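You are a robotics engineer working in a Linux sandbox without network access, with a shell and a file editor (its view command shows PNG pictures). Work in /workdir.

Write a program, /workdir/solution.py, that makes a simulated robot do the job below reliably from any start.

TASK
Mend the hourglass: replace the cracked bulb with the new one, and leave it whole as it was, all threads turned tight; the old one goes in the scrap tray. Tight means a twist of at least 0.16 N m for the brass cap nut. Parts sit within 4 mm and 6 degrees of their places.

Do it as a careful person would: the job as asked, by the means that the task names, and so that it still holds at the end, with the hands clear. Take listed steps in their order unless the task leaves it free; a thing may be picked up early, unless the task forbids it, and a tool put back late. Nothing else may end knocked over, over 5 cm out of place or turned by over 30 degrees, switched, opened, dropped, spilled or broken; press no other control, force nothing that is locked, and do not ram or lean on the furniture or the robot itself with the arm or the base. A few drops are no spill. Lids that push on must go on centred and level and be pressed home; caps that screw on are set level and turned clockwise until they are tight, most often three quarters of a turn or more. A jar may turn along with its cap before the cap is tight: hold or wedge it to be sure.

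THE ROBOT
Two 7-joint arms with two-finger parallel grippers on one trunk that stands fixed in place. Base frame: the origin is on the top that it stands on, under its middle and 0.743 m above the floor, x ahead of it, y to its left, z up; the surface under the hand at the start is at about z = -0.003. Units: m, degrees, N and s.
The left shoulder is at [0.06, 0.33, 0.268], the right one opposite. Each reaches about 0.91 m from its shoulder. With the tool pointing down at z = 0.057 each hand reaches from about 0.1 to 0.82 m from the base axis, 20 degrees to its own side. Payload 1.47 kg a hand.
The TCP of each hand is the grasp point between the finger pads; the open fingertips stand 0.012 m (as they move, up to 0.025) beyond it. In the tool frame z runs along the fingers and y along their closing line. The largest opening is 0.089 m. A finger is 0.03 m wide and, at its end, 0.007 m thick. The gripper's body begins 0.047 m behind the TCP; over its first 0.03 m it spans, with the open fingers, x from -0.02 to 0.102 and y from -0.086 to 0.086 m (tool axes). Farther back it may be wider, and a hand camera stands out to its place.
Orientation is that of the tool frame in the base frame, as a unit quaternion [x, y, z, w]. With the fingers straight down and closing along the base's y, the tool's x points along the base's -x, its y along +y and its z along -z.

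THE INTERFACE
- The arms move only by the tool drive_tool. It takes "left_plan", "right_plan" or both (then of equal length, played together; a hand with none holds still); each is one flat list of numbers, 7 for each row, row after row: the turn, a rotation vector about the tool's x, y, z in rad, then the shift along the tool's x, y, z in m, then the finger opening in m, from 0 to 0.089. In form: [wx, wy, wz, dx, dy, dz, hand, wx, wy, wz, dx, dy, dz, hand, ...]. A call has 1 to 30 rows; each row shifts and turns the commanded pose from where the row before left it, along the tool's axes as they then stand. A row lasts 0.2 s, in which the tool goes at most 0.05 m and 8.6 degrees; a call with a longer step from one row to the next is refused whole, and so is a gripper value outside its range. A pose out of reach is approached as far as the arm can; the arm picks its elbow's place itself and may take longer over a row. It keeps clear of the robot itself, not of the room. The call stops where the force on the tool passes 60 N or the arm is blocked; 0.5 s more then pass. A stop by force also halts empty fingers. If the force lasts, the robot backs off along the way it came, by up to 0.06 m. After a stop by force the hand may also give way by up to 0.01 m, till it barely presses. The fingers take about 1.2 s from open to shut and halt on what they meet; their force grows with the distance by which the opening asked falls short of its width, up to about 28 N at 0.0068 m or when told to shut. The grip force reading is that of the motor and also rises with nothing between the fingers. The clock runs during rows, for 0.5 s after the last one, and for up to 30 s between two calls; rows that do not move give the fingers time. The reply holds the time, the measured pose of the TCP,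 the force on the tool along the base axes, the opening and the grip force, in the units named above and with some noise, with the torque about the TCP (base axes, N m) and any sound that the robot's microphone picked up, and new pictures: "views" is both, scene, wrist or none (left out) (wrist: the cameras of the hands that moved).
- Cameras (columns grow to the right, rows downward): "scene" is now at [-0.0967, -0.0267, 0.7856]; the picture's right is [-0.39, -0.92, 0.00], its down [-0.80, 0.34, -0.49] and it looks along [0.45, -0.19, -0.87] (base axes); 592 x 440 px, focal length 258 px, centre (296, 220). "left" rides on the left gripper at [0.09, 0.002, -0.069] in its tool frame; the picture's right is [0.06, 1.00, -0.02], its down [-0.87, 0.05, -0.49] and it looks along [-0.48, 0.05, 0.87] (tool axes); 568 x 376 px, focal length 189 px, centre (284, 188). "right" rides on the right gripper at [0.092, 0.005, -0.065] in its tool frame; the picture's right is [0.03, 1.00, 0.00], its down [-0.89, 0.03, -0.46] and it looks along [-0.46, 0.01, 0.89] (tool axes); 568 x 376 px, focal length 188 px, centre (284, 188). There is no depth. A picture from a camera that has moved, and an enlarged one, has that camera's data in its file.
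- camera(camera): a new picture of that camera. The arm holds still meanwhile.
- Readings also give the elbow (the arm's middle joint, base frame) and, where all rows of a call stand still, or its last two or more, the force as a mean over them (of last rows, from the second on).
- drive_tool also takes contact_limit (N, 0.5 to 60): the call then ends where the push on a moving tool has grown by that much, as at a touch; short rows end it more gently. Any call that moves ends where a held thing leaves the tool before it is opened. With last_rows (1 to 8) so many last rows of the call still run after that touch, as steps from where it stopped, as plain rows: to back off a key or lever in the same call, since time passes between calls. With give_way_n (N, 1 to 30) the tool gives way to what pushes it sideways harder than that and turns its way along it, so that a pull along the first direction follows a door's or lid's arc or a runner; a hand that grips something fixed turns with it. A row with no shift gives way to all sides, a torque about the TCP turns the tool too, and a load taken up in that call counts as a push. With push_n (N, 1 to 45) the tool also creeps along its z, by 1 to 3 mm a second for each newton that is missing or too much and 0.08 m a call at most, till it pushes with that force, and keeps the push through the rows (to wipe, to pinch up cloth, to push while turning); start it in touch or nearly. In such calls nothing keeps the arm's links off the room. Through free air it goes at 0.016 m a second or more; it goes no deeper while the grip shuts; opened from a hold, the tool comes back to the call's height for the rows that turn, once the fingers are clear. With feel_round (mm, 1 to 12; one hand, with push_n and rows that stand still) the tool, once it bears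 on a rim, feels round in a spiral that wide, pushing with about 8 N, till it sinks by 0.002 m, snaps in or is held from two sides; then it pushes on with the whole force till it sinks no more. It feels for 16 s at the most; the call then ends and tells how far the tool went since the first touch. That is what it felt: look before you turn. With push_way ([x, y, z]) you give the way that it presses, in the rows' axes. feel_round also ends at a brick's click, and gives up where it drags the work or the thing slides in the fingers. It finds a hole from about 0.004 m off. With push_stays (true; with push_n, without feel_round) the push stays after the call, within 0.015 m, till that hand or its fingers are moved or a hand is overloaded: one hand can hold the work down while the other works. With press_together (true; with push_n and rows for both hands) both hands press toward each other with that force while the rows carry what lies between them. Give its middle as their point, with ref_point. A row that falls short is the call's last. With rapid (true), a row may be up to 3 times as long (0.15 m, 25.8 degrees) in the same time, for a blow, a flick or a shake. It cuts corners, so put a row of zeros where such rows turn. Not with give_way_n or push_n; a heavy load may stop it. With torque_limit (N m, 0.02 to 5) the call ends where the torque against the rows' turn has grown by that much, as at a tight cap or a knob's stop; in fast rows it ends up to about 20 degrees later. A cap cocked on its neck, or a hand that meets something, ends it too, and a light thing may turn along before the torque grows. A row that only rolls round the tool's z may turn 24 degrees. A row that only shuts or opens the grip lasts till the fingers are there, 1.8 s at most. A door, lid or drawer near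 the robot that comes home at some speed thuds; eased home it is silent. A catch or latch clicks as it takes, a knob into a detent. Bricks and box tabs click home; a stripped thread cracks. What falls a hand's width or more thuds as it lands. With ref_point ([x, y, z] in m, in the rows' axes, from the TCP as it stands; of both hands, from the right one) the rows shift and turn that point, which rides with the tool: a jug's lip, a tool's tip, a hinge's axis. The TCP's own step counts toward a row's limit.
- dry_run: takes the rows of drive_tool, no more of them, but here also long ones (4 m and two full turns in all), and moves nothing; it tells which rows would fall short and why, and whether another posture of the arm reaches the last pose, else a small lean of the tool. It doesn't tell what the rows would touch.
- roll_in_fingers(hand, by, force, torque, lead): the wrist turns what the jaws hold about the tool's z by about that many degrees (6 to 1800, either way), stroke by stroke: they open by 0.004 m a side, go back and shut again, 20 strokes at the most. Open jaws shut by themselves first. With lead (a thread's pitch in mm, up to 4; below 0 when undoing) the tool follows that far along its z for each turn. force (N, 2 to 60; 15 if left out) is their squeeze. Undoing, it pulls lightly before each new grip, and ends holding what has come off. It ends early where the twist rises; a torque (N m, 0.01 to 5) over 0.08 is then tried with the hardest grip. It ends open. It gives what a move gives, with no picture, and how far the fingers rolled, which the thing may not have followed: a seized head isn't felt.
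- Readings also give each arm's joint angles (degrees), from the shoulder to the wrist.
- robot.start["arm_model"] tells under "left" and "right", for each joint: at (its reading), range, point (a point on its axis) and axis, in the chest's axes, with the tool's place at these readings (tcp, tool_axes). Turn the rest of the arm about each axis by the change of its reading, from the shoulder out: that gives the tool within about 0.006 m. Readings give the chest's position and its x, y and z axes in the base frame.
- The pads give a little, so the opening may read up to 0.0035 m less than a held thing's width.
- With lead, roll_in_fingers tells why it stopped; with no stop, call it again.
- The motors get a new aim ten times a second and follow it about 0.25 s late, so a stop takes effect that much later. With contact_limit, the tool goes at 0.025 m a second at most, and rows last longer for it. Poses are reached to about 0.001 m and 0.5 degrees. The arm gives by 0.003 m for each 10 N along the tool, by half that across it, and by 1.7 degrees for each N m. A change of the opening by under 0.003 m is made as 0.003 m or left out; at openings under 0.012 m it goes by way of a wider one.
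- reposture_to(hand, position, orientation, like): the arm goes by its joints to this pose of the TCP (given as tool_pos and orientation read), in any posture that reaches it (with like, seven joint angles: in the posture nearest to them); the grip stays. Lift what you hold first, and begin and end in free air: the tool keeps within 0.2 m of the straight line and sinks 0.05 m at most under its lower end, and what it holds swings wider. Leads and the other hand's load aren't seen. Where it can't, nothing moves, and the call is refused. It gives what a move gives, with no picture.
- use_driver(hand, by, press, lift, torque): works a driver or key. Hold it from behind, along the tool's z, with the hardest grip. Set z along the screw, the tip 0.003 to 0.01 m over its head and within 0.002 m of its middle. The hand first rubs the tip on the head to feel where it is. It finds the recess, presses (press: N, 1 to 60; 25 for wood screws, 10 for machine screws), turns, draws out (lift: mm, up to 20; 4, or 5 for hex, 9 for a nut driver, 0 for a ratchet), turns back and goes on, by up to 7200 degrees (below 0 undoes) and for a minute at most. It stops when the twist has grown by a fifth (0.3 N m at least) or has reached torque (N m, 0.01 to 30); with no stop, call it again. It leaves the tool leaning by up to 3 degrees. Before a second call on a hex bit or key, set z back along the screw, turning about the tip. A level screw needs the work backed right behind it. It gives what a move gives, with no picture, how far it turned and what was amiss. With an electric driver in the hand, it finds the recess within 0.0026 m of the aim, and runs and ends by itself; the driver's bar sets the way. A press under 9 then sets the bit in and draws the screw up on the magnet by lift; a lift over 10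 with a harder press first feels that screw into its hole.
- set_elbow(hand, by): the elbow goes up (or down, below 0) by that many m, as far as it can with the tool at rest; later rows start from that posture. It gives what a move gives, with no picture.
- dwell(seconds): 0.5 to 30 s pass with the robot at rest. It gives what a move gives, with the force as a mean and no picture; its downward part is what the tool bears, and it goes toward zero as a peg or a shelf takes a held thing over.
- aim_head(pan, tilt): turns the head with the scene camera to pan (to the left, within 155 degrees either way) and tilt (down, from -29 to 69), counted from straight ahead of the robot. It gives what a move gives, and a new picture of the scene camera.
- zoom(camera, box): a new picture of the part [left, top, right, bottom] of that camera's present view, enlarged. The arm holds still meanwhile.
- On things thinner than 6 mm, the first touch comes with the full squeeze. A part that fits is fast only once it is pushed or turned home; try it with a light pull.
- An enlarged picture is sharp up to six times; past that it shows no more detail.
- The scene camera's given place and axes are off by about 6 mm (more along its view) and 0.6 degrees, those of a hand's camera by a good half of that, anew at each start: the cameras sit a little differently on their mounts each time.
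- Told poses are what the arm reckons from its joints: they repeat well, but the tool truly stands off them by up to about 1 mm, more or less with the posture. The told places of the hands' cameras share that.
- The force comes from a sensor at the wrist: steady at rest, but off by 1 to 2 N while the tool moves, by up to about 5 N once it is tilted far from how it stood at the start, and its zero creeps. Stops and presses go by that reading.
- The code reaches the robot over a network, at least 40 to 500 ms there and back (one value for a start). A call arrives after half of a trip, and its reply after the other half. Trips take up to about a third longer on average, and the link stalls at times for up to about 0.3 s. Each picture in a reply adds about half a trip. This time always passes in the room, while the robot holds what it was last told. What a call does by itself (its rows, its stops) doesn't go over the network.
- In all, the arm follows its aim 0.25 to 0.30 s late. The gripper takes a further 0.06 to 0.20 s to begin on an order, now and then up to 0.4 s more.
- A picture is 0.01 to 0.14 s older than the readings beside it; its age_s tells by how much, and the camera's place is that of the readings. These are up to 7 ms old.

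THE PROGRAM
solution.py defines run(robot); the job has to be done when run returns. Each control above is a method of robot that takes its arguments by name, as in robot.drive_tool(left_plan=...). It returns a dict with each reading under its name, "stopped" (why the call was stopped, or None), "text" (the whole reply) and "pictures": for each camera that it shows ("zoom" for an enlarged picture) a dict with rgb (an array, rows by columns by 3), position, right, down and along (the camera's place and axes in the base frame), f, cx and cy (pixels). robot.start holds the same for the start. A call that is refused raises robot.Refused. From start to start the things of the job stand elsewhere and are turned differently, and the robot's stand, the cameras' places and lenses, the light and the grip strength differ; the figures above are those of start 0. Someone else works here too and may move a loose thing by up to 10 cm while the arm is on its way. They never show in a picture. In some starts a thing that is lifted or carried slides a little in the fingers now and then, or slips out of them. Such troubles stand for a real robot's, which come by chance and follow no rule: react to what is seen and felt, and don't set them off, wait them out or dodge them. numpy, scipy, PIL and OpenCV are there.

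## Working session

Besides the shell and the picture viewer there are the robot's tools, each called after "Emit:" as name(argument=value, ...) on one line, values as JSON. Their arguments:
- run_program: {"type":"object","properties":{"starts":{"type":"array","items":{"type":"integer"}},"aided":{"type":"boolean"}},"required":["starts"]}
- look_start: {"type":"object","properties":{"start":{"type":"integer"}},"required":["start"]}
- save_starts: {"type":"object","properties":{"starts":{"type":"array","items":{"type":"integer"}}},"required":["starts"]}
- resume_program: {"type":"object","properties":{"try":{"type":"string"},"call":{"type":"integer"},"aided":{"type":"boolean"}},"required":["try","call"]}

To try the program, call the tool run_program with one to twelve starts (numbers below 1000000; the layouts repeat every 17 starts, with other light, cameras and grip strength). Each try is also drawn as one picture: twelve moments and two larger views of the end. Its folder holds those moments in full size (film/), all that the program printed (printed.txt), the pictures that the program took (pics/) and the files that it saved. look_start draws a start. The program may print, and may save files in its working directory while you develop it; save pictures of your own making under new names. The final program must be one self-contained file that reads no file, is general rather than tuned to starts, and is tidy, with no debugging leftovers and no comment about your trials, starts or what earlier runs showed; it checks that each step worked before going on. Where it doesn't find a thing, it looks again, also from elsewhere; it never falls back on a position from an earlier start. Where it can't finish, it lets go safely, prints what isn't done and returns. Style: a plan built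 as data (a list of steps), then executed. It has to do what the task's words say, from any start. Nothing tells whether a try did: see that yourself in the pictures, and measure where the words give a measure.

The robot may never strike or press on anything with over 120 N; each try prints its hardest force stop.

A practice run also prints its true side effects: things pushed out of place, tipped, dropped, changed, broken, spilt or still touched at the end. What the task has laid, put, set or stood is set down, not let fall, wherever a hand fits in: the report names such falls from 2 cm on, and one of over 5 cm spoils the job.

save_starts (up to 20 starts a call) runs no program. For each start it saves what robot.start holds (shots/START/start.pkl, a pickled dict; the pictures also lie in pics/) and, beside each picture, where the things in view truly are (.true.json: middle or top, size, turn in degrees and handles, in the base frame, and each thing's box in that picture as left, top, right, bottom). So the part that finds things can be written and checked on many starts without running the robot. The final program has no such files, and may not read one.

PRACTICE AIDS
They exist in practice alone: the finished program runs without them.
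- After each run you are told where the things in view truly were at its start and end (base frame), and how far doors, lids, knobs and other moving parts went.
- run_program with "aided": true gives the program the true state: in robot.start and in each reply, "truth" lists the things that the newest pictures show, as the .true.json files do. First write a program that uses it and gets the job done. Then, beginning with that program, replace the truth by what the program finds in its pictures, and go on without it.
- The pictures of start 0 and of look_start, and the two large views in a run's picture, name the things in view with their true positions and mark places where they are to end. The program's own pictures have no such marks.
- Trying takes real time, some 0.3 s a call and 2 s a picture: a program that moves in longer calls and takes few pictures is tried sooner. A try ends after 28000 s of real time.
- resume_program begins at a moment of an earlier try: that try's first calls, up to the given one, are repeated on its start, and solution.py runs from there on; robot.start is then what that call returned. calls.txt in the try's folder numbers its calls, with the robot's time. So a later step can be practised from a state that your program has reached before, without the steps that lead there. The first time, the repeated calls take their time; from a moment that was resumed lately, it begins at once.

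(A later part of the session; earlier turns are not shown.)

```bash
cd /workdir && cat dev/p6_bench.py
```

```text
# ---------------------------------------------------------------- finding and handling things

NUT_NAMES = 'first cap nut', 'second cap nut', 'third cap nut'
LOOK_HEIGHT = 0.075
SLACK = 0.013                          # how much wider than a thing the fingers open


class Bench:
    """The two arms and what is known of the table."""

    def __init__(self, robot):
        self.link = Link(robot)
        self.worker, self.helper = Arm(self.link, 'left'), Arm(self.link, 'right')
        self.stand, self.tray, self.plate, self.collar = make_stand(), make_tray(), make_plate(), make_collar()
        self.old_bulb, self.new_bulb = make_bulb('cracked bulb', True), make_bulb('new bulb', False)
        self.nuts = [make_nut(name, post) for name, post in zip(NUT_NAMES, POSTS)]
        self.parts = [*self.nuts, self.plate, self.collar, self.old_bulb, self.new_bulb]
        self.on_table = [make_leaflet(), self.tray, self.stand, self.new_bulb, make_cork_rest(), make_plant()]
        self.things = {thing.name: thing for thing in self.on_table + self.parts}
        self.table = -3 * MM
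        self.fixtures = MAST
        self.overview = []             # views of the whole table
        self.home = None               # where the stand was found
        self.way_out = []              # the helper's way back from the stand

    # ---- room

    @property
    def hourglass(self):
        return [self.stand, *(part for part in self.parts if part.mounted)]

    def bodies(self, besides=()):
        return np.vstack([self.fixtures, *(thing.body for thing in self.things.values()
                                           if thing.pose and not thing.dropped and thing not in (*besides, self.worker.load))])

    def obstacles(self, besides=()):
        """What the working hand has to keep clear of."""
        return np.vstack([self.bodies(besides), self.helper.body, drum(0.085, 0.6, at=self.worker.shoulder)])

    def bare(self, points):
        return np.any([view.shows(WOOD, points)[0] for view in self.overview], axis=0)

    def twist_room(self, point, besides=()):
        """For each of the TWISTS, the room that the working hand has at a point."""
        return self.worker.room(point, TWISTS, self.obstacles(besides))

    def free_twists(self, point, besides=()):
        room = self.twist_room(point, besides)
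        return TWISTS[room >= min(CLEARANCE, room.max() - 3 * MM)]

    def best_twist(self, room, liking=0.0):
        return TWISTS[np.argmax(np.minimum(room, 0.04) - 5e-5 * np.abs(TWISTS - liking))]

    def go(self, point, twist):
        self.worker.travel(point, twist, self.obstacles())

    def straighten(self):
        self.worker.straighten(self.bodies())

    def place_stand(self, pose):
        """Note where the stand is, with all that is mounted in it, and what it looks like now."""
        self.stand.pose = pose
        for part in self.hourglass[1:]:
            part.pose = pose.shifted(part.seat + part.rise * UP)
        if self.plate.mounted:
            bare_post = np.vstack([STUD, copies(HOLE, self.plate.seat)])
            self.stand.outline = np.vstack([BASE, copies(RIM, self.plate.seat)])
            self.stand.detail = np.vstack([copies(self.plate.outline, self.plate.seat), *(
                copies(NUT, nut.seat + nut.rise * UP) if nut.mounted else copies(bare_post, post)
                for nut, post in zip(self.nuts, POSTS))])
        else:
            self.stand.outline = BASE
            self.stand.detail = np.vstack([BASE, copies(np.vstack([STUD, LEDGE, PILLAR]), POSTS)])

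    def note(self, thing, pose):
        if thing is self.stand:
            self.place_stand(pose)
        else:
            thing.pose = pose

    # ---- finding

    def spot(self, thing, views, places):
        """Pick a thing out in wide views, at one of the places; tells whether it was there."""
        taken = np.vstack([self.bodies(self.hourglass if thing is self.stand else [thing]),
                           self.worker.body[:1], self.helper.body[:1]])
        places = places[gap(placed(drum(0.012, 0.01), places, 0), taken) > 0]
        guess = (thing.pose or Pose(np.zeros(3), np.eye(3))).upright(self.table)
        sizes = np.array(thing.sizes) / guess.scale
        pose, score = search(views, thing.outline, guess, places, thing.step, thing.turns, sizes, thing.colours)
        if score > thing.sure:
            self.note(thing, pose)
        return score > thing.sure

    def views_from(self, point, count, points=None, margin=0.0):
        """Pictures from above a point, with the hand's camera on as many different sides."""
        arm = self.worker
        self.straighten()
        free = self.free_twists(point)
        choices = [[free[np.abs(wrap(free - first - 360 * k / count)).argmin()] for k in range(count)]
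                   for first in free]
        twists = sorted(min(choices, key=lambda choice: np.linalg.norm(toward(np.array(choice)).sum(0))
                            + 0.001 * abs(choice[0] - arm.twist) + 0.002 * np.abs(choice).max()))
        views = []
        for twist in twists if arm.twist < np.mean(twists) else twists[::-1]:
            self.go(point, twist)
            views.append(arm.view(points, margin))
        return views

    def lookouts(self, middle):
        """Two places and twists, far apart, from which the hand's camera looks at a point from aside."""
        arm = self.worker
        offsets, sides = np.array(list(product((0.05, 0.11, 0.17, 0.25), range(0, 360, 15)))).T
        points = middle + offsets[:, None] * toward(sides)
        twists = np.clip(arm.twist_for(points, sides), TWISTS[0], TWISTS[-1])
        radii = apart(points, arm.shoulder)
        wants = [0.24 - radii, radii - arm.reach(middle[2]) + 0.03, 0.07 - arm.room(points, twists, self.obstacles())]
        effort = np.abs(offsets - 0.11) + 1e-4 * np.abs(twists) + 10 * np.maximum(wants, 0).sum(0)
        pairs = effort + effort[:, None] + 0.001 * np.maximum(120 - np.abs(wrap(sides - sides[:, None])), 0)
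        chosen = sorted(np.unravel_index(pairs.argmin(), pairs.shape), key=lambda i: abs(twists[i] - arm.twist))
        return [(points[i], twists[i]) for i in chosen]

    def seek(self, thing, reach):
        """Look for a thing on the table, within reach of where it was, from high above."""
        arm, middle = self.worker, at_height(thing.pose.origin, self.table)
        self.straighten()
        arm.rise(0.25)
        arm.opening = 0.088
        views = []
        for point, twist in self.lookouts(middle + 0.3 * UP):
            self.go(point, twist)
            views.append(arm.view())
        return self.spot(thing, views, around(middle, reach, thing.step))

    def match(self, thing, views, margin, any_turn=False):
        """Fit a thing that lies within a margin of its noted pose; gives the pose and the match."""
        pose, keyed = thing.pose, thing in (self.stand, self.plate)
        turns = range(-60, 60, 4) if any_turn else range(-28, 29, 4)
        pose, _ = search(views, thing.detail, pose, around(pose.origin, margin, 2 * MM), 2 * MM,
                         turns if keyed else (0,))
        pose, _ = search(views, thing.detail, pose, around(pose.origin, 3 * MM, MM), MM,
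                         range(-3, 4) if keyed else (0,))
        return fit(views, thing.detail, pose, z=2 * MM * (len(views) > 1), yaw=2.0 * keyed)

    def measure(self, thing, margin=0.012, any_turn=False):
        """The exact pose of a thing from two close views, or None where it isn't about as noted."""
        self.place_stand(self.stand.pose)
        self.worker.opening = max(self.worker.opening, 0.05)
        views = self.views_from(at_height(thing.top, self.skyline(thing) + LOOK_HEIGHT), 2,
                                thing.pose.point(thing.detail[:, POINT]), margin)
        pose, score = self.match(thing, views, margin, any_turn)
        return pose if score > (0.2 if thing is self.stand else 0.33) else None

    def glance(self, thing, margin):
        """The pose of a thing as the hand's camera sees it from where it is, or None."""
        pose, score = self.match(thing, [self.worker.view(thing.pose.point(thing.detail[:, POINT]), margin)], margin)
        return pose if score > 0.25 else None

    def slide(self):
        """Note how far the load has slid down in the fingers."""
        arm, thing = self.worker, self.worker.load
        view = arm.view(thing.pose.point(thing.detail[:, POINT]), 0.008)
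        pose, _ = search([view], thing.detail, thing.pose, thing.pose.origin + np.arange(-12, 4)[:, None] * MM * UP, MM)
        pose, score = fit([view], thing.detail, pose, xy=0.6 * MM, z=2 * MM, tilt=1.5)
        slide = thing.pose.origin[2] - pose.origin[2] if score > 0.3 else 0.0
        arm.held.origin[2] += slide
        arm.track_load()
        return slide

    def locate(self, thing, reaches=(0.0, 0.13, 0.13, 0.35)):
        """Find a thing exactly; where it isn't at its noted place, look for it ever more widely."""
        for reach in reaches:
            if self.seek(thing, reach) if reach else not thing.dropped:
                pose = self.measure(thing, 0.02 if thing is self.stand else 0.012, any_turn=reach > 0)
                if pose:
                    thing.dropped = False
                    return self.note(thing, pose.upright(thing.pose.origin[2]))
        raise Trouble(f'the {thing.name} is nowhere to be seen')

    # ---- handling

    def skyline(self, thing, origin=None):
        """The height over which the fingertips are clear of a thing and of a frame around it."""
        framed = apart(thing.pose.origin if origin is None else origin, self.stand.pose.origin) < STAND_RADIUS
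        return max(other.top[2] for other in [thing, *(self.hourglass if framed else ())])

    def frame_twist(self):
        """A twist at which the open fingers fit between the pillars."""
        arm, point = self.worker, self.stand.pose.point(0.14 * UP)
        twists = arm.twist_for(point, self.stand.pose.yaw + np.array([60, 180, 300]))
        twists = twists[np.abs(twists) <= TWISTS[-1]]
        room = arm.room(point, twists, self.obstacles(self.hourglass))
        return twists[np.argmax(np.minimum(room, 0.04) - 5e-5 * np.abs(twists))]

    def reach_for(self, thing, twist):
        """Bring the open fingers down around a thing."""
        arm = self.worker
        goal = arm.pose_for(thing.grasp, twist)
        self.go(at_height(goal.origin, self.skyline(thing) + 0.032), twist)
        arm.settle(Pose(at_height(goal.origin, arm.position[2]), goal.axes))
        whole = self.stand if thing.mounted and self.plate.mounted else thing
        seen = self.glance(whole, 6 * MM)
        if not seen or apart(seen.origin, whole.pose.origin) > 4 * MM:
            raise Trouble(f'the {thing.name} is no longer where it was seen')
        if arm.creep(goal.origin[2], 3, 4 * MM) and arm.position[2] > goal.origin[2] + 1.5 * MM:
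            raise Trouble(f'something is in the way of the fingers at the {thing.name}')
        arm.settle(goal)

    def pick(self, thing, twist=None):
        """Take a thing whose pose is known, and lift it clear of its place."""
        arm = self.worker
        framed = self.skyline(thing) > thing.top[2]
        arm.opening = thing.span + SLACK
        if twist is None:
            besides = self.hourglass if thing.mounted else [thing]
            twist = self.frame_twist() if framed else self.best_twist(self.twist_room(thing.grasp, besides))
        self.reach_for(thing, twist)
        arm.close_on(thing)
        if thing is self.plate:
            view = arm.view(thing.pose.point(thing.detail[:, POINT]), 5 * MM)
            pose, _ = search([view], thing.detail, thing.pose, around(thing.pose.origin, 2 * MM, MM), MM, range(-16, 17))
            thing.pose = Pose(thing.pose.origin, fit([view], thing.detail, pose, yaw=2.0)[0].axes, pose.scale)
        arm.carry(thing)
        if arm.creep(arm.position[2] + 0.021, 7, 3 * MM):
            arm.let_go()
            raise Trouble(f'the {thing.name} does not come up')

    def lower(self, origin, twist, above, push=2.5):
        """Carry the load over a place and let it down till it bears; gives how far over the place."""
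        arm = self.worker
        axes = arm.pose_for(origin, twist).axes
        goal = Pose(origin - axes @ arm.held.origin, axes)
        if apart(arm.position, goal.origin) < 8 * MM:
            arm.rise(goal.origin[2] + above)
        self.go(goal.origin + above * UP, arm.twist_for(goal.origin, goal.yaw))
        near = Pose(goal.origin + min(above, 0.035) * UP, axes)
        if above <= 0.035 or not arm.creep(near.origin[2], 3, 5 * MM):
            arm.settle(near)
            arm.creep(goal.origin[2] - 0.012, push, 1.5 * MM)
        over = arm.position[2] - goal.origin[2]
        return over - self.slide() if over > 2 * MM else over

    def leave(self, thing):
        """Open the fingers and draw them up clear of a thing."""
        self.worker.let_go()
        self.worker.rise(self.skyline(thing) + 0.04)

    def set_down(self, origin, besides=()):
        arm, thing = self.worker, self.worker.load
        twist = self.best_twist(self.twist_room(origin + arm.held.origin[2] * UP, besides))
        if not -7 * MM < self.lower(origin, twist, 0.02) < 0.011:
            self.fixtures = np.vstack([self.fixtures, drum(0.02, 0.02, at=origin)])
            raise Trouble(f'the {thing.name} finds no level footing')
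        arm.let_go()
        thing.pose = thing.pose.upright(origin[2])
        self.leave(thing)

    def free_place(self, bulk, height):
        """A place on bare table near the stand, with room for a bulk and for the hand at a height over it."""
        arm, obstacles = self.worker, self.obstacles()
        places = grid(*WORK_AREA, 0.015, self.table)
        places = places[np.abs(apart(places, arm.shoulder) - 0.43) < 0.16]
        places = places[self.bare(places[:, None] + ring(bulk[0, 2] + 0.02, 0.0, 12)).mean(1) > 0.8]
        if not len(places):
            raise Trouble('there is no bare table in reach')
        room = np.array([arm.room(places + height * UP, twist, obstacles) for twist in TWISTS[::4]])
        wants = [0.045 - gap(placed(bulk, places, 0), obstacles), np.maximum(CLEARANCE - room, 0).mean(0) / 2,
                 (0.22 - apart(places, MAST[0])) / 3, (0.25 - apart(places, self.helper.shoulder)) / 3]
        return places[np.argmin(apart(places, self.stand.pose.origin) + 20 * np.maximum(wants, 0).sum(0))]

    def lay_aside(self):
        """Set the load down where it is easy to pick up again."""
        self.straighten()
        self.set_down(self.free_place(self.worker.load.bulk, self.worker.held.origin[2]))

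    def touch(self, point):
        """The height at which the shut fingers meet a surface that is near a point."""
        arm = self.worker
        arm.play(arm.fingers(0.0))
        self.go(point + 0.045 * UP, self.best_twist(self.twist_room(point + 0.045 * UP), arm.twist))
        if not arm.creep(point[2] + 0.006, 2, 2 * MM):
            raise Trouble('the fingers meet nothing where a surface was seen')
        height = arm.position[2] - fingertip(0.0)
        arm.rise(point[2] + 0.05)
        return height

    def recover(self):
        """Get the working hand empty and clear."""
        arm = self.worker
        if arm.load:
            arm.creep(arm.position[2] + 0.02, 8, 3 * MM)
            self.lay_aside()
        arm.let_go()
        arm.rise(0.27)
```

```bash
cd /workdir && cat dev/p7_steps.py
```

```text
# ---------------------------------------------------------------- getting ready

def survey(bench):
    """Find everything on the table roughly, with both hands' cameras and the head's."""
    arms = sorted((bench.worker, bench.helper), key=lambda arm: abs(arm.position[1]))
    for arm in arms:
        arm.rise(CEILING)
        arm.reposture(LOOKOUT)
    bench.overview = [bench.link.scene_view(), *(arm.view() for arm in arms)]
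    for swing in (0, 40, 20):
        for arm in arms if swing else ():
            arm.reposture(LOOKOUT + swing * np.eye(7)[0])
            bench.overview.append(arm.view())
            arm.reposture(LOOKOUT)
        for thing in bench.things.values():
            thing.pose = None
        if all([bench.spot(thing, bench.overview, grid(*thing.area, thing.step, bench.table))
                for thing in bench.on_table]):
            break
    for thing in (bench.stand, bench.new_bulb, bench.tray):
        if not thing.pose:
            raise Trouble(f'the {thing.name} is nowhere to be seen')
    strips = grid((0.2, -0.9), (0.5, 0.9), 0.02, bench.table).reshape(16, -1, 3)
    table = strips[0, bench.bare(strips).mean(0) > 0.4, 1]
    walls = [drum(5.0, 2.0, at=(0.2, y)) for y in (table.min(initial=-0.4) - 5.1, table.max(initial=0.4) + 5.1)]
    bench.fixtures = np.vstack([MAST, *walls])


def move_efforts(bench, places, arm, other):
    """For each place, how awkward it is to bring the stand there and to have an arm work on it."""
    start = bench.stand.pose.origin
    way = start + np.array([0, 1 / 3, 2 / 3, 1])[:, None, None] * (places - start)
    spacing = gap(placed(bench.stand.bulk, way, 0), bench.bodies(bench.hourglass))
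    radius, distance = apart(places, arm.shoulder), apart(places, start)
    wants = [0.25 - apart(places, other.shoulder), 0.27 - radius, radius - arm.reach(0.31) + 0.04,
             0.205 - apart(places, MAST[0]), 3 * (np.minimum(spacing[0], 0.04) - spacing.min(0))]
    unknown = (distance > STAND_RADIUS + 0.04) & ~bench.bare(places)
    return distance + 0.05 * (distance > MM) + 5 * np.maximum(wants, 0).sum(0) + unknown


def work_place(bench, arm, other):
    """The nearest place for the stand at which an arm has room to work, and how awkward that is."""
    places = around(bench.stand.pose.origin, 0.17, 0.01)
    effort = move_efforts(bench, places, arm, other)
    stretch = sum(max(abs(apart(thing.pose.origin, arm.shoulder) - 0.42) - 0.22, 0)
                  for thing in (bench.new_bulb, bench.tray))
    return places[effort.argmin()], effort.min() + 20 * stretch + 0.1 * apart(bench.tray.pose.origin, arm.shoulder)


def choose_arms(bench):
    """Give the work to the arm that is better placed, and fold the other one out of its way."""
    pair = bench.worker, bench.helper
    bench.worker, bench.helper = min(pair, pair[::-1], key=lambda arms: work_place(bench, *arms)[1])
    helper = bench.helper
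    work = np.vstack([drum(0.17, 0.7, at=thing.pose.origin) for thing in (bench.stand, bench.new_bulb, bench.tray)])

    def hindrance(joints):
        crowding = np.maximum(0.15 - gap(helper.chain.body(joints)[:, None], work), 0)
        return (helper.room_on_way(joints, bench.bodies()) < 0.02) + (crowding ** 2).sum() + 2e-5 * np.abs(joints).sum()

    helper.rest = min((np.array([turn, -20, swing - turn, 100, 0, 100, 0.0])
                       for turn in (0, 60, 115) for swing in (0, -25, -50)), key=hindrance)
    helper.reposture(helper.rest)


def calibrate(bench):
    """Find the stand's size and pose exactly, and with them how the hand's camera is mounted."""
    arm, stand = bench.worker, bench.stand
    if not (bench.seek(stand, 0.13) or bench.seek(stand, 0.35)):
        raise Trouble('the stand is nowhere to be seen')
    arm.mount_error = np.zeros(6)
    views = bench.views_from(stand.top + LOOK_HEIGHT * UP, 4, stand.pose.point(stand.detail[:, POINT]), 0.012)
    rough = stand.pose
    poses = []
    for view in views:
        stand.pose, _ = search([view], copies(bench.plate.outline, bench.plate.seat), rough,
                               around(rough.origin, 0.024, 2 * MM), 2 * MM, sizes=np.arange(0.9, 1.11, 0.015) / rough.scale)
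        poses.append(bench.match(stand, [view], 2 * MM, any_turn=True)[0])
    slopes = np.vstack([np.hstack([np.eye(3), -view.tool.axes[:, :2]]) for view in views] + [0.15 * np.eye(5)[3:]])
    tops = [pose.point(STUD_TOP * UP) for pose in poses]
    solution = np.linalg.lstsq(slopes, np.concatenate([*tops, (0, 0)]), rcond=None)[0]
    for view in views:
        view.correct([*solution[3:], 0, 0, 0, 0])
    yaw = heading(toward(3 * np.array([pose.yaw for pose in poses])).sum(0)) / 3
    pose = Pose(solution[:3], turned(yaw * UP), np.mean([pose.scale for pose in poses])).shifted(-STUD_TOP * UP)
    pose, score = fit(views, stand.detail, pose, z=8 * MM, yaw=2, scale=0.03, mount=(3 * MM, 3 * MM, 0, 0.4, 0.4, 0.4))
    bench.place_stand(pose)
    if score < 0.35:
        raise Trouble('the top of the hourglass does not show clearly')

    knob = bench.plate.top
    top = bench.touch(knob)
    table = bench.touch(bench.free_place(drum(0.02, 0.02), fingertip(0.0)) + (top - knob[2] + pose.origin[2] - bench.table) * UP)
    scale = (top - table) / (PLATE_SEAT + KNOB_TOP)
    if abs(scale - pose.scale) > 0.05:
        raise Trouble('the hourglass does not feel as tall as it looks')
    camera = np.mean([(view.origin - knob) @ view.tool.axes for view in views], axis=0)
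    arm.mount_error = views[0].error + np.pad((scale / pose.scale - 1) * camera + (knob[2] - top) * UP, (0, 3))
    bench.table, bench.home = table, Pose(at_height(pose.origin, table), pose.axes, scale)
    for thing in (stand, *bench.parts):
        thing.sizes = (scale,)
    bench.place_stand(bench.home)


def shift_stand(bench, goal):
    """Lift the whole hourglass a little by its knob and carry it to a pose."""
    arm, stand, plate = bench.worker, bench.stand, bench.plate
    for _ in range(4):
        way, turn = goal.origin - stand.pose.origin, wrap(goal.yaw - stand.pose.yaw)
        if np.linalg.norm(way) < 2.5 * MM and abs(turn) < 3:
            return
        arm.opening = plate.span + SLACK
        there = TWISTS + arm.azimuth(plate.grasp) + turn - arm.azimuth(plate.grasp + way)
        room = np.minimum(bench.twist_room(plate.grasp, bench.hourglass),
                          arm.room(plate.grasp + way, there, bench.obstacles(bench.hourglass)))
        askew = np.abs(toward(TWISTS + arm.azimuth(plate.grasp)) @ way)
        bench.reach_for(plate, bench.best_twist(np.minimum(room, 0.02) - 0.1 * askew - (np.abs(there) > TWISTS[-1])))
        arm.close_on(plate)
        start, held = arm.tool, stand.pose.seen_from(arm.tool)
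        for share, lift, step in ((0, 0.02, 4 * MM), (1, 0.02, 8 * MM), (1, 0.0, 2 * MM)):
            hand = Pose(start.origin + share * way + lift * UP, turned(share * turn * UP) @ start.axes)
            if arm.play(arm.rows_through(arm.line(hand, step))):
                break
        bench.place_stand(arm.tool.carrying(held).upright(bench.table))
        bench.leave(plate)
        bench.locate(stand)
    raise Trouble('the stand does not stay where it is put')


def make_room(bench):
    """Where the stand is too close to the robot for the hand to turn over it, move it out."""
    pose = bench.stand.pose
    if apart(work_place(bench, bench.worker, bench.helper)[0], pose.origin) > MM:
        bench.seek(bench.new_bulb, 0.13)
        bench.locate(bench.stand)
        shift_stand(bench, Pose(work_place(bench, bench.worker, bench.helper)[0], pose.axes, pose.scale))


def put_back(bench):
    bench.locate(bench.stand)
    shift_stand(bench, bench.home)


# ---------------------------------------------------------------- nuts

PITCH = 0.9 * MM
THREAD = 4.5 * MM                      # how far over its seat a nut leaves the thread
SNUG, TIGHT, FIRM = 0.09, 0.18, 0.26   # twists in N m
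LEAN = 50                              # how far from upright the hand that holds the stand leans
PECKS = np.vstack([np.zeros(3), ring(1.5 * MM, 0.0, 6)])


def stroke_range(bench, nut):
    """The widest range of twists through which the hand can turn over a nut's post."""
    seat = bench.stand.pose.point(nut.seat)
    free = bench.free_twists(seat + (nut.grip + fingertip(nut.span)) * UP, bench.hourglass)
    run = max(np.split(free, np.flatnonzero(np.diff(free) > 9) + 1), key=len)
    if len(run) < 5:
        raise Trouble(f'the hand has no room to turn the {nut.name}')
    return run[0], run[-1]


def stroke(bench, nut, start, end, rate=ROW_ROLL, **options):
    """Grip a nut anew at one twist and turn it to another; tells whether the twist stopped it."""
    arm = bench.worker
    if arm.opening == 0.0:
        arm.play(arm.fingers(nut.span + SLACK) + arm.roll(start - arm.twist))
        seen = bench.glance(bench.stand, 0.01)
        if not seen:
            raise Trouble('the stand is no longer where it was seen')
        bench.place_stand(seen)
        arm.settle(arm.pose_for(nut.grasp, start))
    start = arm.twist
    stopped = arm.play(arm.fingers(0.0) + arm.roll(end - start, max((end - start) / 360 * PITCH, -nut.rise), rate),
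                       **options)
    if not arm.pinches(nut):
        raise Trouble(f'the fingers lost the {nut.name}')
    nut.rise = float(np.clip(nut.rise + (arm.twist - start) / 360 * PITCH, 0, THREAD))
    bench.place_stand(bench.stand.pose)
    return 'torque' in (stopped or '')


def is_threaded(arm):
    """Tell by a light pull whether the nut in the fingers is on its thread."""
    return arm.creep(arm.position[2] + 0.012, 2.5, MM)


def take_off_nut(bench, nut):
    arm = bench.worker
    if not nut.mounted:
        return
    bench.locate(bench.stand)
    arm.opening = nut.span + SLACK
    low, high = stroke_range(bench, nut)
    bench.reach_for(nut, low)
    for _ in range(int(3600 / (high - low))):
        stroke(bench, nut, low, high)
        if nut.rise > THREAD * 0.6 and not is_threaded(arm):
            nut.pose = nut.pose.upright(nut.pose.origin[2] + arm.position[2] - nut.grasp[2])
            arm.carry(nut)
            return bench.lay_aside()
    raise Trouble(f'the {nut.name} does not come off')


def start_nut(bench, nut):
    """Set a nut on its stud and turn it till the thread takes it."""
    arm = bench.worker
    bench.locate(nut)
    bench.pick(nut)
    low, high = stroke_range(bench, nut)
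    for peck in PECKS:
        if abs(bench.lower(bench.stand.pose.point(nut.seat) + THREAD * UP + peck, high, 0.015)) < 3.5 * MM:
            arm.play([arm.row(shift=(0, 0, MM))] + arm.roll(low - high, (low - high) / 360 * PITCH))
            if is_threaded(arm):
                arm.load, nut.mounted, nut.rise = None, True, THREAD - PITCH / 2
                return bench.place_stand(bench.stand.pose)
    raise Trouble(f'the {nut.name} does not take the thread')


def screw_on_nut(bench, nut):
    arm = bench.worker
    bench.locate(bench.stand)
    arm.opening = nut.span + SLACK
    low, high = stroke_range(bench, nut)
    if nut.mounted:
        bench.reach_for(nut, high)
    else:
        start_nut(bench, nut)
    stopped = False
    for _ in range(int(3600 / (high - low)) + 4):
        rate = 4 if stopped else ROW_ROLL if nut.rise > 1.5 * MM else 16
        stopped = stroke(bench, nut, min(high, low + 60) if stopped else high, low, rate, torque_limit=SNUG)
        if stopped and rate == 4:
            nut.rise = 0.0
            bench.leave(nut)
            return check_seated(bench, nut)
    raise Trouble(f'the {nut.name} does not run down')


def hold_poses(bench, pose):
    """Ways for the helper to lean its fingertips on the base of the stand in that pose, best first."""
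    helper, worker = bench.helper, bench.worker
    worker.opening = bench.nuts[0].span + SLACK
    grasps = [pose.point(nut.seat) + (nut.grip + fingertip(nut.span)) * UP for nut in bench.nuts]
    things = bench.bodies(bench.hourglass)
    fixed = np.vstack([things, worker.body[:-5]])
    crowd = np.vstack([things, drum(STAND_RADIUS * pose.scale, bench.plate.top[2], at=pose.origin)])
    options = []
    for middle, aside, side in product((60, 180, 300), range(-56, 57, 16), (-90, 90)):
        out = pose.yaw + middle + aside
        along, across = -np.sin(np.radians(LEAN)) * toward(out) - np.cos(np.radians(LEAN)) * UP, toward(out + side)
        axes = np.column_stack([across, np.cross(along, across), along])
        near = pose.point(0.05 * toward(middle) + BASE_TOP * UP) + 0.013 * UP - fingertip(0) * along
        way = [Pose(near + 0.05 * toward(out) + rise * UP, axes) for rise in (0.22, 0.03)] + [Pose(near, axes)]
        swing = helper.azimuth(near - 0.25 * along) * helper.chain.spindles[0, 2]
        seeds = [np.array([swing, 0, 0, 140, bend, 55, roll]) for bend in (-55, 0, 55) for roll in range(-120, 121, 60)]
        low = helper.chain.solve(way[-1], max(seeds, key=lambda seed: (helper.chain.forward(seed)[0].axes * axes).sum()))
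        high = None if low is None else helper.chain.solve(way[0], low)
        if high is None or low[3] > 168 or abs(low[2]) > 60:
            continue
        body = helper.chain.body(low)[3:]
        room = min(gap(body, fixed), gap(body[-6:], helper.body[:1]), helper.room_on_way(high, crowd),
                   *(np.percentile(worker.room(grasp, TWISTS, body), 65) for grasp in grasps))
        if room > CLEARANCE / 2:
            options.append((min(room, 0.06) - 2e-4 * abs(aside) - 2e-3 * max(low[3] - 155, 0), high, way))
    return [option[1:] for option in sorted(options, key=lambda option: -option[0])]


def turn_to_helper(bench):
    """Turn the stand, and move it if need be, till the helper can get at its base."""
    pose = bench.stand.pose
    places = around(pose.origin, 0.09, 0.03)
    efforts = move_efforts(bench, places, bench.worker, bench.helper)
    for place, turn in product(places[np.argsort(efforts)[:14]], (30, -30, 60)):
        goal = Pose(place, turned(turn * UP) @ pose.axes, pose.scale)
        if len(hold_poses(bench, goal)) > 1:
            return shift_stand(bench, goal)


def step_back(bench):
    arm = bench.worker
    bench.go(arm.chain.forward(LOOKOUT)[0].origin, 0)


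def hold_stand(bench):
    """Press the stand down on the table with the other hand, so that it cannot turn along."""
    helper = bench.helper
    release_stand(bench)
    bench.locate(bench.stand)
    options = hold_poses(bench, bench.stand.pose)
    step_back(bench)
    helper.play(helper.fingers(0.0))
    for joints, way in options[:6]:
        try:
            helper.reposture(joints)
        except Trouble:
            continue
        if helper.can_follow(way[1:]):
            bench.way_out = way[1::-1]
            helper.move(helper.line(way[1], 0.025))
            helper.move(helper.line(way[2], 0.015))
            helper.creep(way[2].origin[2] - 0.016, 3, 2 * MM)
            idle = helper.reading('force')[2]
            helper.play([helper.row()] * 5, push_n=20, push_way=-UP @ helper.tool.axes, push_stays=True)
            if helper.reading('force')[2] - idle < 10:
                raise Trouble('the fingers do not bear on the base')
            return
        helper.reposture(helper.rest)
    bench.locate(bench.stand)
    turn_to_helper(bench)
    raise Trouble('the other hand does not get to the base')


def release_stand(bench):
    helper = bench.helper
    if bench.way_out:
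        step_back(bench)
        with suppress(Trouble):
            helper.move(helper.line(Pose(helper.position + 0.025 * UP, helper.tool.axes), 4 * MM))
        while bench.way_out:
            helper.move(helper.line(bench.way_out[0], 0.025))
            bench.way_out.pop(0)
        helper.reposture(helper.rest)


def tighten_nut(bench, nut):
    """Turn a seated nut on slowly, well past the twist asked for, and test it with a new grip."""
    arm = bench.worker
    arm.opening = nut.span + SLACK
    low, high = stroke_range(bench, nut)
    middle, half = (low + high) / 2, min((high - low) / 2, 45)
    bench.go(nut.grasp + 0.04 * UP, middle + half)
    bench.place_stand(bench.glance(bench.stand, 0.02) or bench.stand.pose)
    bench.reach_for(nut, middle + half)
    for attempt in range(12):
        firm = stroke(bench, nut, middle + half, middle - half, 4, torque_limit=FIRM)
        if (firm or attempt % 3 == 2) and stroke(bench, nut, middle + half / 2, middle - half, 4, torque_limit=TIGHT):
            arm.play(arm.roll(-8, rate=4))
            return bench.leave(nut)
    raise Trouble(f'the {nut.name} does not get tight')


# ---------------------------------------------------------------- loose parts

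def take_off(bench, part):
    if apart(part.pose.origin, bench.stand.pose.origin) < STAND_RADIUS:
        bench.locate(bench.stand)
        bench.pick(part)
        bench.lay_aside()


def scrap(bench, bulb):
    if not (bench.seek(bench.tray, 0.13) or bench.seek(bench.tray, 0.35)):
        raise Trouble('the scrap tray is nowhere to be seen')
    if apart(bulb.pose.origin, bench.tray.pose.origin) > 0.035:
        bench.locate(bench.stand if bulb.mounted else bulb)
        bench.pick(bulb)
        bench.set_down(bench.tray.pose.point(4 * MM * UP), [bench.tray])


def check_seated(bench, part):
    """See that a part that was just put in sits in its place."""
    seat = bench.stand.pose.point(part.seat)
    pose = bench.measure(part)
    if pose is None:
        raise Trouble(f'the {part.name} does not show in its place')
    if part in bench.nuts:
        part.rise = max(pose.origin[2] - seat[2], 0.0) * (pose.origin[2] - seat[2] > 2 * MM)
        seated = not part.rise
    else:
        part.pose = pose
        seated = part.mounted = apart(pose.origin, seat) < 3 * MM and abs(pose.origin[2] - seat[2]) < 3 * MM
    if not seated:
        raise Trouble(f'the {part.name} does not sit in its place')


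def put_in(bench, part):
    """Fetch the new bulb, the collar or the plate and let it down into its place."""
    arm, stand = bench.worker, bench.stand
    bench.locate(stand)
    if part.mounted:
        return check_seated(bench, part)
    seat = stand.pose.point(part.seat)
    if part is bench.collar:
        seat = at_height((bench.measure(bench.new_bulb) or stand.pose).origin, seat[2])
    if part is bench.new_bulb and apart(part.pose.origin, seat) > STAND_RADIUS:
        bench.seek(part, 0.13)
    bench.locate(part)
    if part is bench.plate:
        there = arm.twist_for(seat, TWISTS + arm.azimuth(part.grasp) + stand.pose.yaw - part.pose.yaw)
        room = np.minimum(bench.twist_room(part.grasp, [part]),
                          arm.room(seat + 0.04 * UP, there, bench.obstacles([part, *bench.hourglass])))
        bench.pick(part, bench.best_twist(room - (np.abs(there) > 140)))
        twist = arm.twist_for(seat, arm.tool.yaw + stand.pose.yaw - part.pose.yaw)
    else:
        bench.pick(part)
        twist = bench.frame_twist()
    for peck in PECKS:
        if abs(bench.lower(seat + peck, twist, stand.top[2] + 0.013 - seat[2], 7 if part is bench.plate else 4)) < 3 * MM:
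            arm.let_go()
            part.mounted = True
            bench.leave(part)
            return check_seated(bench, part)
    raise Trouble(f'the {part.name} does not go into its place')


# ---------------------------------------------------------------- the plan

@dataclass(frozen=True)
class Step:
    words: str
    action: callable
    thing: str = None
    needed: bool = True                # whether the job ends where this step fails

    def __str__(self):
        return self.words.format(self.thing)


ATTEMPTS = 4

PLAN = [
    Step('look over the table', survey),
    Step('choose the working arm', choose_arms),
    Step('measure the hourglass', calibrate),
    Step('make room to work', make_room, needed=False),
    *(Step('take off the {}', take_off_nut, name) for name in NUT_NAMES),
    Step('take off the {}', take_off, 'top plate'),
    Step('take off the {}', take_off, 'cork collar'),
    Step('put the {} in the scrap tray', scrap, 'cracked bulb'),
    Step('put in the {}', put_in, 'new bulb'),
    Step('put on the {}', put_in, 'cork collar'),
    Step('put on the {}', put_in, 'top plate'),
    *(Step('screw on the {}', screw_on_nut, name) for name in NUT_NAMES),
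    Step('hold the stand', hold_stand, needed=False),
    *(Step('tighten the {}', tighten_nut, name) for name in NUT_NAMES),
    Step('let go of the stand', release_stand),
    Step('put the hourglass back in its place', put_back),
    Step('take the hands away', step_back),
]


def perform(bench, step):
    """Try a step several times, with the hand freed in between; gives the last trouble, or None."""
    things = [bench.things[step.thing]] if step.thing else []
    trouble = None
    for _ in range(ATTEMPTS):
        try:
            if trouble:
                bench.recover()
            step.action(bench, *things)
            return None
        except Trouble as latest:
            trouble = latest
    return trouble


def run(robot):
    bench = Bench(robot)
    for index, step in enumerate(PLAN):
        trouble = perform(bench, step)
        if trouble and step.needed:
            for action in (Bench.recover, release_stand, step_back):
                perform(bench, Step('let go', action))
            print(f'Stopped, because {trouble}. Not done: ' + '; '.join(map(str, PLAN[index:])) + '.')
            return
    print('The hourglass is mended.')
```

```bash
cd /workdir && cat dev/tail.py build.py ed.py fp.py l2.sh
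```

```text
# ================= DEBUG TAIL
import pickle, base64, zlib, time, traceback, sys, os
_L = open('log.txt', 'w'); _S = dict(n=0, clock=0.0, truth={}, bench=None, pic=0, t0=time.time())
np.set_printoptions(suppress=True, precision=4, linewidth=250)
def _log(*a): print('%4d %6.1f' % (_S['n'], _S['clock']), *a, file=_L, flush=True)
class _Proxy:
    def __init__(s, robot): s._r = robot; s.start = robot.start; s.Refused = robot.Refused
    def __getattr__(s, name):
        def f(**kw):
            who = [fr.name for fr in traceback.extract_stack()[:-2] if fr.name not in ('run', 'perform', '_perform', '_run', '_w', 'play', '<listcomp>', '<genexpr>')][-3:]
            _S['n'] += 1
            try: r = getattr(s._r, name)(**kw)
            except s.Refused as e: _log('REFUSED', name, who, e); raise
            _S['clock'] = r.get('clock', _S['clock'])
            if r.get('pictures'):
                _S['pic'] += 1
                _S['truth'] = r.get('truth') or []
            side = 'right' if 'right_plan' in kw or kw.get('hand') == 'right' or kw.get('camera') == 'right' else 'left'
            g = lambda k: r.get(side + '_' + k)
            if name == 'dry_run': _log('  dry', r['text'][:300])
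            elif name not in ('zoom', 'camera', 'aim_head'):
                yaw = heading(Rotation.from_quat(g('orientation')).as_matrix()[:, 0]); p = np.array(g('tool_pos'))
                extra = {k: v for k, v in r.items() if not k.startswith(('left', 'right', 'chest', 'head', 'truth', 'clock', 'text', 'pict', 'stopped', 'arm_m'))}
                other = r.get(('left' if side == 'right' else 'right') + '_force')
                _log('  .', side[0], '/'.join(who), len(kw.get(side + '_plan', ())) // 7, p, 'tw%.0f' % wrap(yaw - heading(p - [.06, .33 if side == 'left' else -.33, 0])), 'F', g('force'), 'T', g('torque')[2], 'w', g('width'), 'e%.2f' % g('elbow')[2], 'q', np.round(g('joint angles')).astype(int).tolist(), *(['oF', other] if np.abs(other).max() > 3 else []), *([extra] if extra else []), *(['STOP', r['stopped'][8:130]] if r['stopped'] else []))
                if not r['stopped'] and ('short' in r['text'] or 'reach' in r['text']): _log('TEXT', [l[:300] for l in r['text'].split('\n') if 'short' in l or 'reach' in l])
                if any(w in r['text'] for w in ('sound', 'heard', 'thud', 'crack')): _log('SOUND', [l for l in r['text'].split('\n') if any(w in l for w in ('sound', 'heard', 'thud'))])
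            return r
        return f
def _truth(name, pose):
    name = {'stand': 'hourglass stand', 'top plate': 'walnut top plate'}.get(name, 'brass cap nut' if 'nut' in name else name)
    ts = [t for t in _S['truth'] if t['name'] == name and 'centre' in t]
    if not ts or pose is None: return ''
    t = min(ts, key=lambda t: apart(t['centre'], pose.origin))
    return 'err %s yaw %.1f tilt %s' % (((pose.origin - [*t['centre'][:2], t['foot_top_z'][0]]) * 1e3).round(1), wrap(pose.yaw - t['yaw'] - 90, 120), t['tilt'])
def _keep(tag, views, outline, pose):
    d = [dict(jpg=cv2.imencode('.jpg', v.rgb[..., ::-1], [1, 95])[1].tobytes(), f=v.focal, cx=v.centre[0] + .5, cy=v.centre[1] + .5, position=v.told_origin, right=v.told_axes[:, 0], down=v.told_axes[:, 1], along=v.told_axes[:, 2], p=v.tool and v.tool.origin, R=v.tool and v.tool.axes, w=getattr(v, '_w', 0), err=v.error) for v in views]
    with open('fits.pkl', 'ab') as f: pickle.dump(dict(tag=tag, n=_S['n'], views=d, outline=outline.astype(np.float32), pose=(pose.origin, pose.axes, pose.scale), truth=_S['truth']), f)
_vi = View.__init__
def _vinit(self, picture, tool=None, opening=0.0, *a): _vi(self, picture, tool, opening, *a); self._w = opening
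View.__init__ = _vinit
View.__getstate__ = lambda v: {**{k: x for k, x in v.__dict__.items() if k not in ('tone', 'tensors', 'tint', 'rgb')}, 'rgb': cv2.imencode('.jpg', v.rgb, [1, 92])[1]}
def _vset(v, d): v.__dict__.update(d); v.rgb = cv2.imdecode(v.rgb, 1); v.tone = np.log(v.rgb.astype(np.float32) + 25); v.tensors = {}
View.__setstate__ = _vset
_search, _fit = search, fit
def search(views, outline, *a, **k):
    r = _search(views, outline, *a, **k); fr = sys._getframe(1)
    if fr.f_code.co_name == 'spot':
        n = fr.f_locals['thing'].name; _log('spot', n, '%.2f' % r[1], r[0].origin, 's%.2f' % r[0].scale, _truth(n, r[0])); _keep('spot ' + n, views, outline, r[0])
    return r
def _nutlog(fr):
    while fr and fr.f_code.co_name != 'stroke': fr = fr.f_back
    if not fr: return []
    nut = fr.f_locals['nut']; return ['| rise %.1f' % (nut.rise * 1e3), _truth(nut.name, nut.pose)]
def fit(views, outline, pose, **k):
    r = _fit(views, outline, pose, **k); fr = sys._getframe(1); t = fr.f_locals.get('thing'); n = t.name if t else 'stand'
    moved = (r[0].origin - t.pose.origin) * 1e3 if t else np.zeros(3)
    _log('fit', fr.f_code.co_name, n, '%.2f' % r[1], r[0].origin, 'y%.1f t%.1f s%.3f' % (r[0].yaw, r[0].tilt, r[0].scale), 'moved', moved.round(1), _truth(n, r[0]), *_nutlog(fr)); _keep(fr.f_code.co_name + ' ' + n, views, outline, r[0])
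    return r
def _tinit(self, *a): Exception.__init__(self, *a); _log('TROUBLE', *a); print('T%d' % _S['n'], str(a[0])[:110])
Trouble.__init__ = _tinit
def _inhand(arm, tag):
    t = arm.load
    if not t or not _S.get('aided'): return
    t.pose = arm.tool.carrying(arm.held); v = arm.view(t.pose.point(t.outline[:, POINT]), 0.008)
    e = _truth(t.name, t.pose); _log('inhand', tag, t.name, e, 'toolyaw %.0f' % arm.tool.yaw); _keep('inhand ' + tag + ' ' + t.name, [v], t.outline, t.pose)
_carry, _lower = Arm.carry, Bench.lower
def _c(self, thing): _carry(self, thing); _inhand(self, 'grip')
def _w(self, *a):
    r = _lower(self, *a); _log('lowered %.1f' % (r * 1e3)); _inhand(self.worker, 'down'); return r
Arm.carry, Bench.lower = _c, _w
class _P(pickle.Pickler):
    def persistent_id(s, o):
        if isinstance(o, _Proxy): return 'robot'
        if isinstance(o, type) and globals().get(o.__name__) is o and o.__name__ != 'Rotation': return o.__name__
class _U(pickle.Unpickler):
    def persistent_load(s, k): return _S['robot'] if k == 'robot' else globals()[k]
_perform = perform
def perform(bench, step):
    if step in _ALL:
        i = _ALL.index(step); _log('STEP', i, step, 'real %.0f' % (time.time() - _S['t0']))
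        with open('state%02d.pkl' % i, 'wb') as f: _P(f).dump((_S['n'], bench))
    return _perform(bench, step)
_ALL = list(PLAN); _run = run; _Bench = Bench
STATE = None; STEPS = None
#OPTIONS
def run(robot):
    global PLAN
    _S['robot'] = p = _Proxy(robot)
    _S['aided'] = 'truth' in robot.start
    if STEPS: PLAN = [_ALL[i] for i in STEPS]
    if STATE:
        import io
        _S['n'], b = _U(io.BytesIO(zlib.decompress(base64.b64decode(STATE)))).load()
        _Bench.__init__ = lambda s, r: s.__dict__.update(b.__dict__)
    try: _run(p)
    except Exception: _log(traceback.format_exc()); print(traceback.format_exc()[-400:])
    _log('END real %.0f' % (time.time() - _S['t0']))
"""build.py [final | debug [steps=0-5,8] [state=RUN:INDEX] [extra=FILE]] [out=FILE]"""
import sys,glob,zlib,base64
opt=dict(a.split('=') for a in sys.argv[1:] if '=' in a)
src='\n\n\n'.join(open(f).read().strip('\n') for f in sorted(glob.glob('dev/p[0-9]_*.py')))+'\n'
if 'final' not in sys.argv:
    o=''
    if 'steps' in opt: o+='STEPS = %r\n'%[i for r in opt['steps'].split(',') for i in range(int(r.split('-')[0]),int(r.split('-')[-1])+1)]
    if 'state' in opt:
        run,i=opt['state'].split(':'); o+='STATE = %r\n'%base64.b64encode(zlib.compress(open(f'runs/{run}/state{int(i):02d}.pkl','rb').read()))
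        print([l for l in open(f'runs/{run}/log.txt') if f'STEP {i} ' in l])
    if 'extra' in opt: o+=open(opt['extra']).read()
    src+=open('dev/tail.py').read().replace('#OPTIONS\n',o)
open(opt.get('out','solution.py'),'w').write(src); print(len(src.split('\n')),'lines')
import glob
def sub(part,a,b):
    f=glob.glob(f'dev/p{part}_*.py')[0] if isinstance(part,int) else part; s=open(f).read()
    assert s.count(a)==1,(f,s.count(a),a[:70]); open(f,'w').write(s.replace(a,b))
def between(part,a,b,new):
    """replace from the start of a up to (not including) b"""
    f=glob.glob(f'dev/p{part}_*.py')[0] if isinstance(part,int) else part; s=open(f).read()
    assert s.count(a)==1,(f,s.count(a),a[:70]); i=s.index(a); j=s.index(b,i+1) if b else len(s)
    open(f,'w').write(s[:i]+new+s[j:])
"""fits.pkl helpers"""
import pickle,cv2,numpy as np
import lib
from lib import *
def fits(run):
    out=[]
    with open(f'runs/{run}/fits.pkl','rb') as f:
        while True:
            try: out.append(pickle.load(f))
            except EOFError: return out
def views(d):
    return [View({**v,'rgb':cv2.imdecode(np.frombuffer(v['jpg'],np.uint8),1)[...,::-1].copy()},None if v['p'] is None else Pose(v['p'],v['R']),v['w'],v['err']) for v in d['views']]
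def drawn(v,outline=None,pose=None,text=''):
    im=v.rgb[...,::-1].copy()
    if outline is not None:
        px,_,sh=trace(v,outline,pose)
        for p in px[sh]:
            if np.abs(p).max()<5000: cv2.circle(im,tuple(np.round(p).astype(int).tolist()),1,(255,0,255),-1)
    cv2.putText(im,text,(4,16),0,.55,(0,0,0),3); cv2.putText(im,text,(4,16),0,.55,(255,255,255),1)
    return im
def sheet(ims,out,cols=4,w=400):
    ims=[cv2.resize(i,(w,int(w*376/568)),interpolation=cv2.INTER_AREA) for i in ims]
    ims+=[ims[0]*0]*(-len(ims)%cols)
    cv2.imwrite(out,np.vstack([np.hstack(ims[i:i+cols]) for i in range(0,len(ims),cols)]))
if __name__=='__main__':
    import sys
    run,a,b=sys.argv[1],int(sys.argv[2]),int(sys.argv[3]); raw='raw' in sys.argv; ims=[]
    for d in fits(run):
        if a<=d['n']<=b: ims+=[drawn(v,None if raw else d['outline'],Pose(*d['pose']),f"{d['n']} {d['tag']}") for v in views(d)]
    o=dict(x.split('=') for x in sys.argv if '=' in x)
    sheet(ims,'v/f.png',int(o.get('cols',4)),int(o.get('w',400))); print(len(ims))
class _U(pickle.Unpickler):
    def persistent_load(s,k): return None if k=='robot' else getattr(lib,k)
def state(run,i):
    def _vset(v,d): v.__dict__.update(d); v.rgb=cv2.imdecode(v.rgb,1); v.tone=np.log(v.rgb.astype(np.float32)+25); v.tensors={}
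    View.__setstate__=_vset
    return _U(open(f'runs/{run}/state{i:02d}.pkl','rb')).load()[1]
np.set_printoptions(suppress=True,precision=3,linewidth=200)
#!/bin/bash
W=${W:-200} ./lv.sh $1 $2 $3 "${4:-XXXX}" | sed -E 's/ \. ([lr]) ([a-z_]+\/)?/ \1 /; s/ q \[[^]]*\]//; s/ e0\.[0-9]+//; s/STOP in row/S/; s/; the commanded.*//' | cut -d' ' -f2,4-
```

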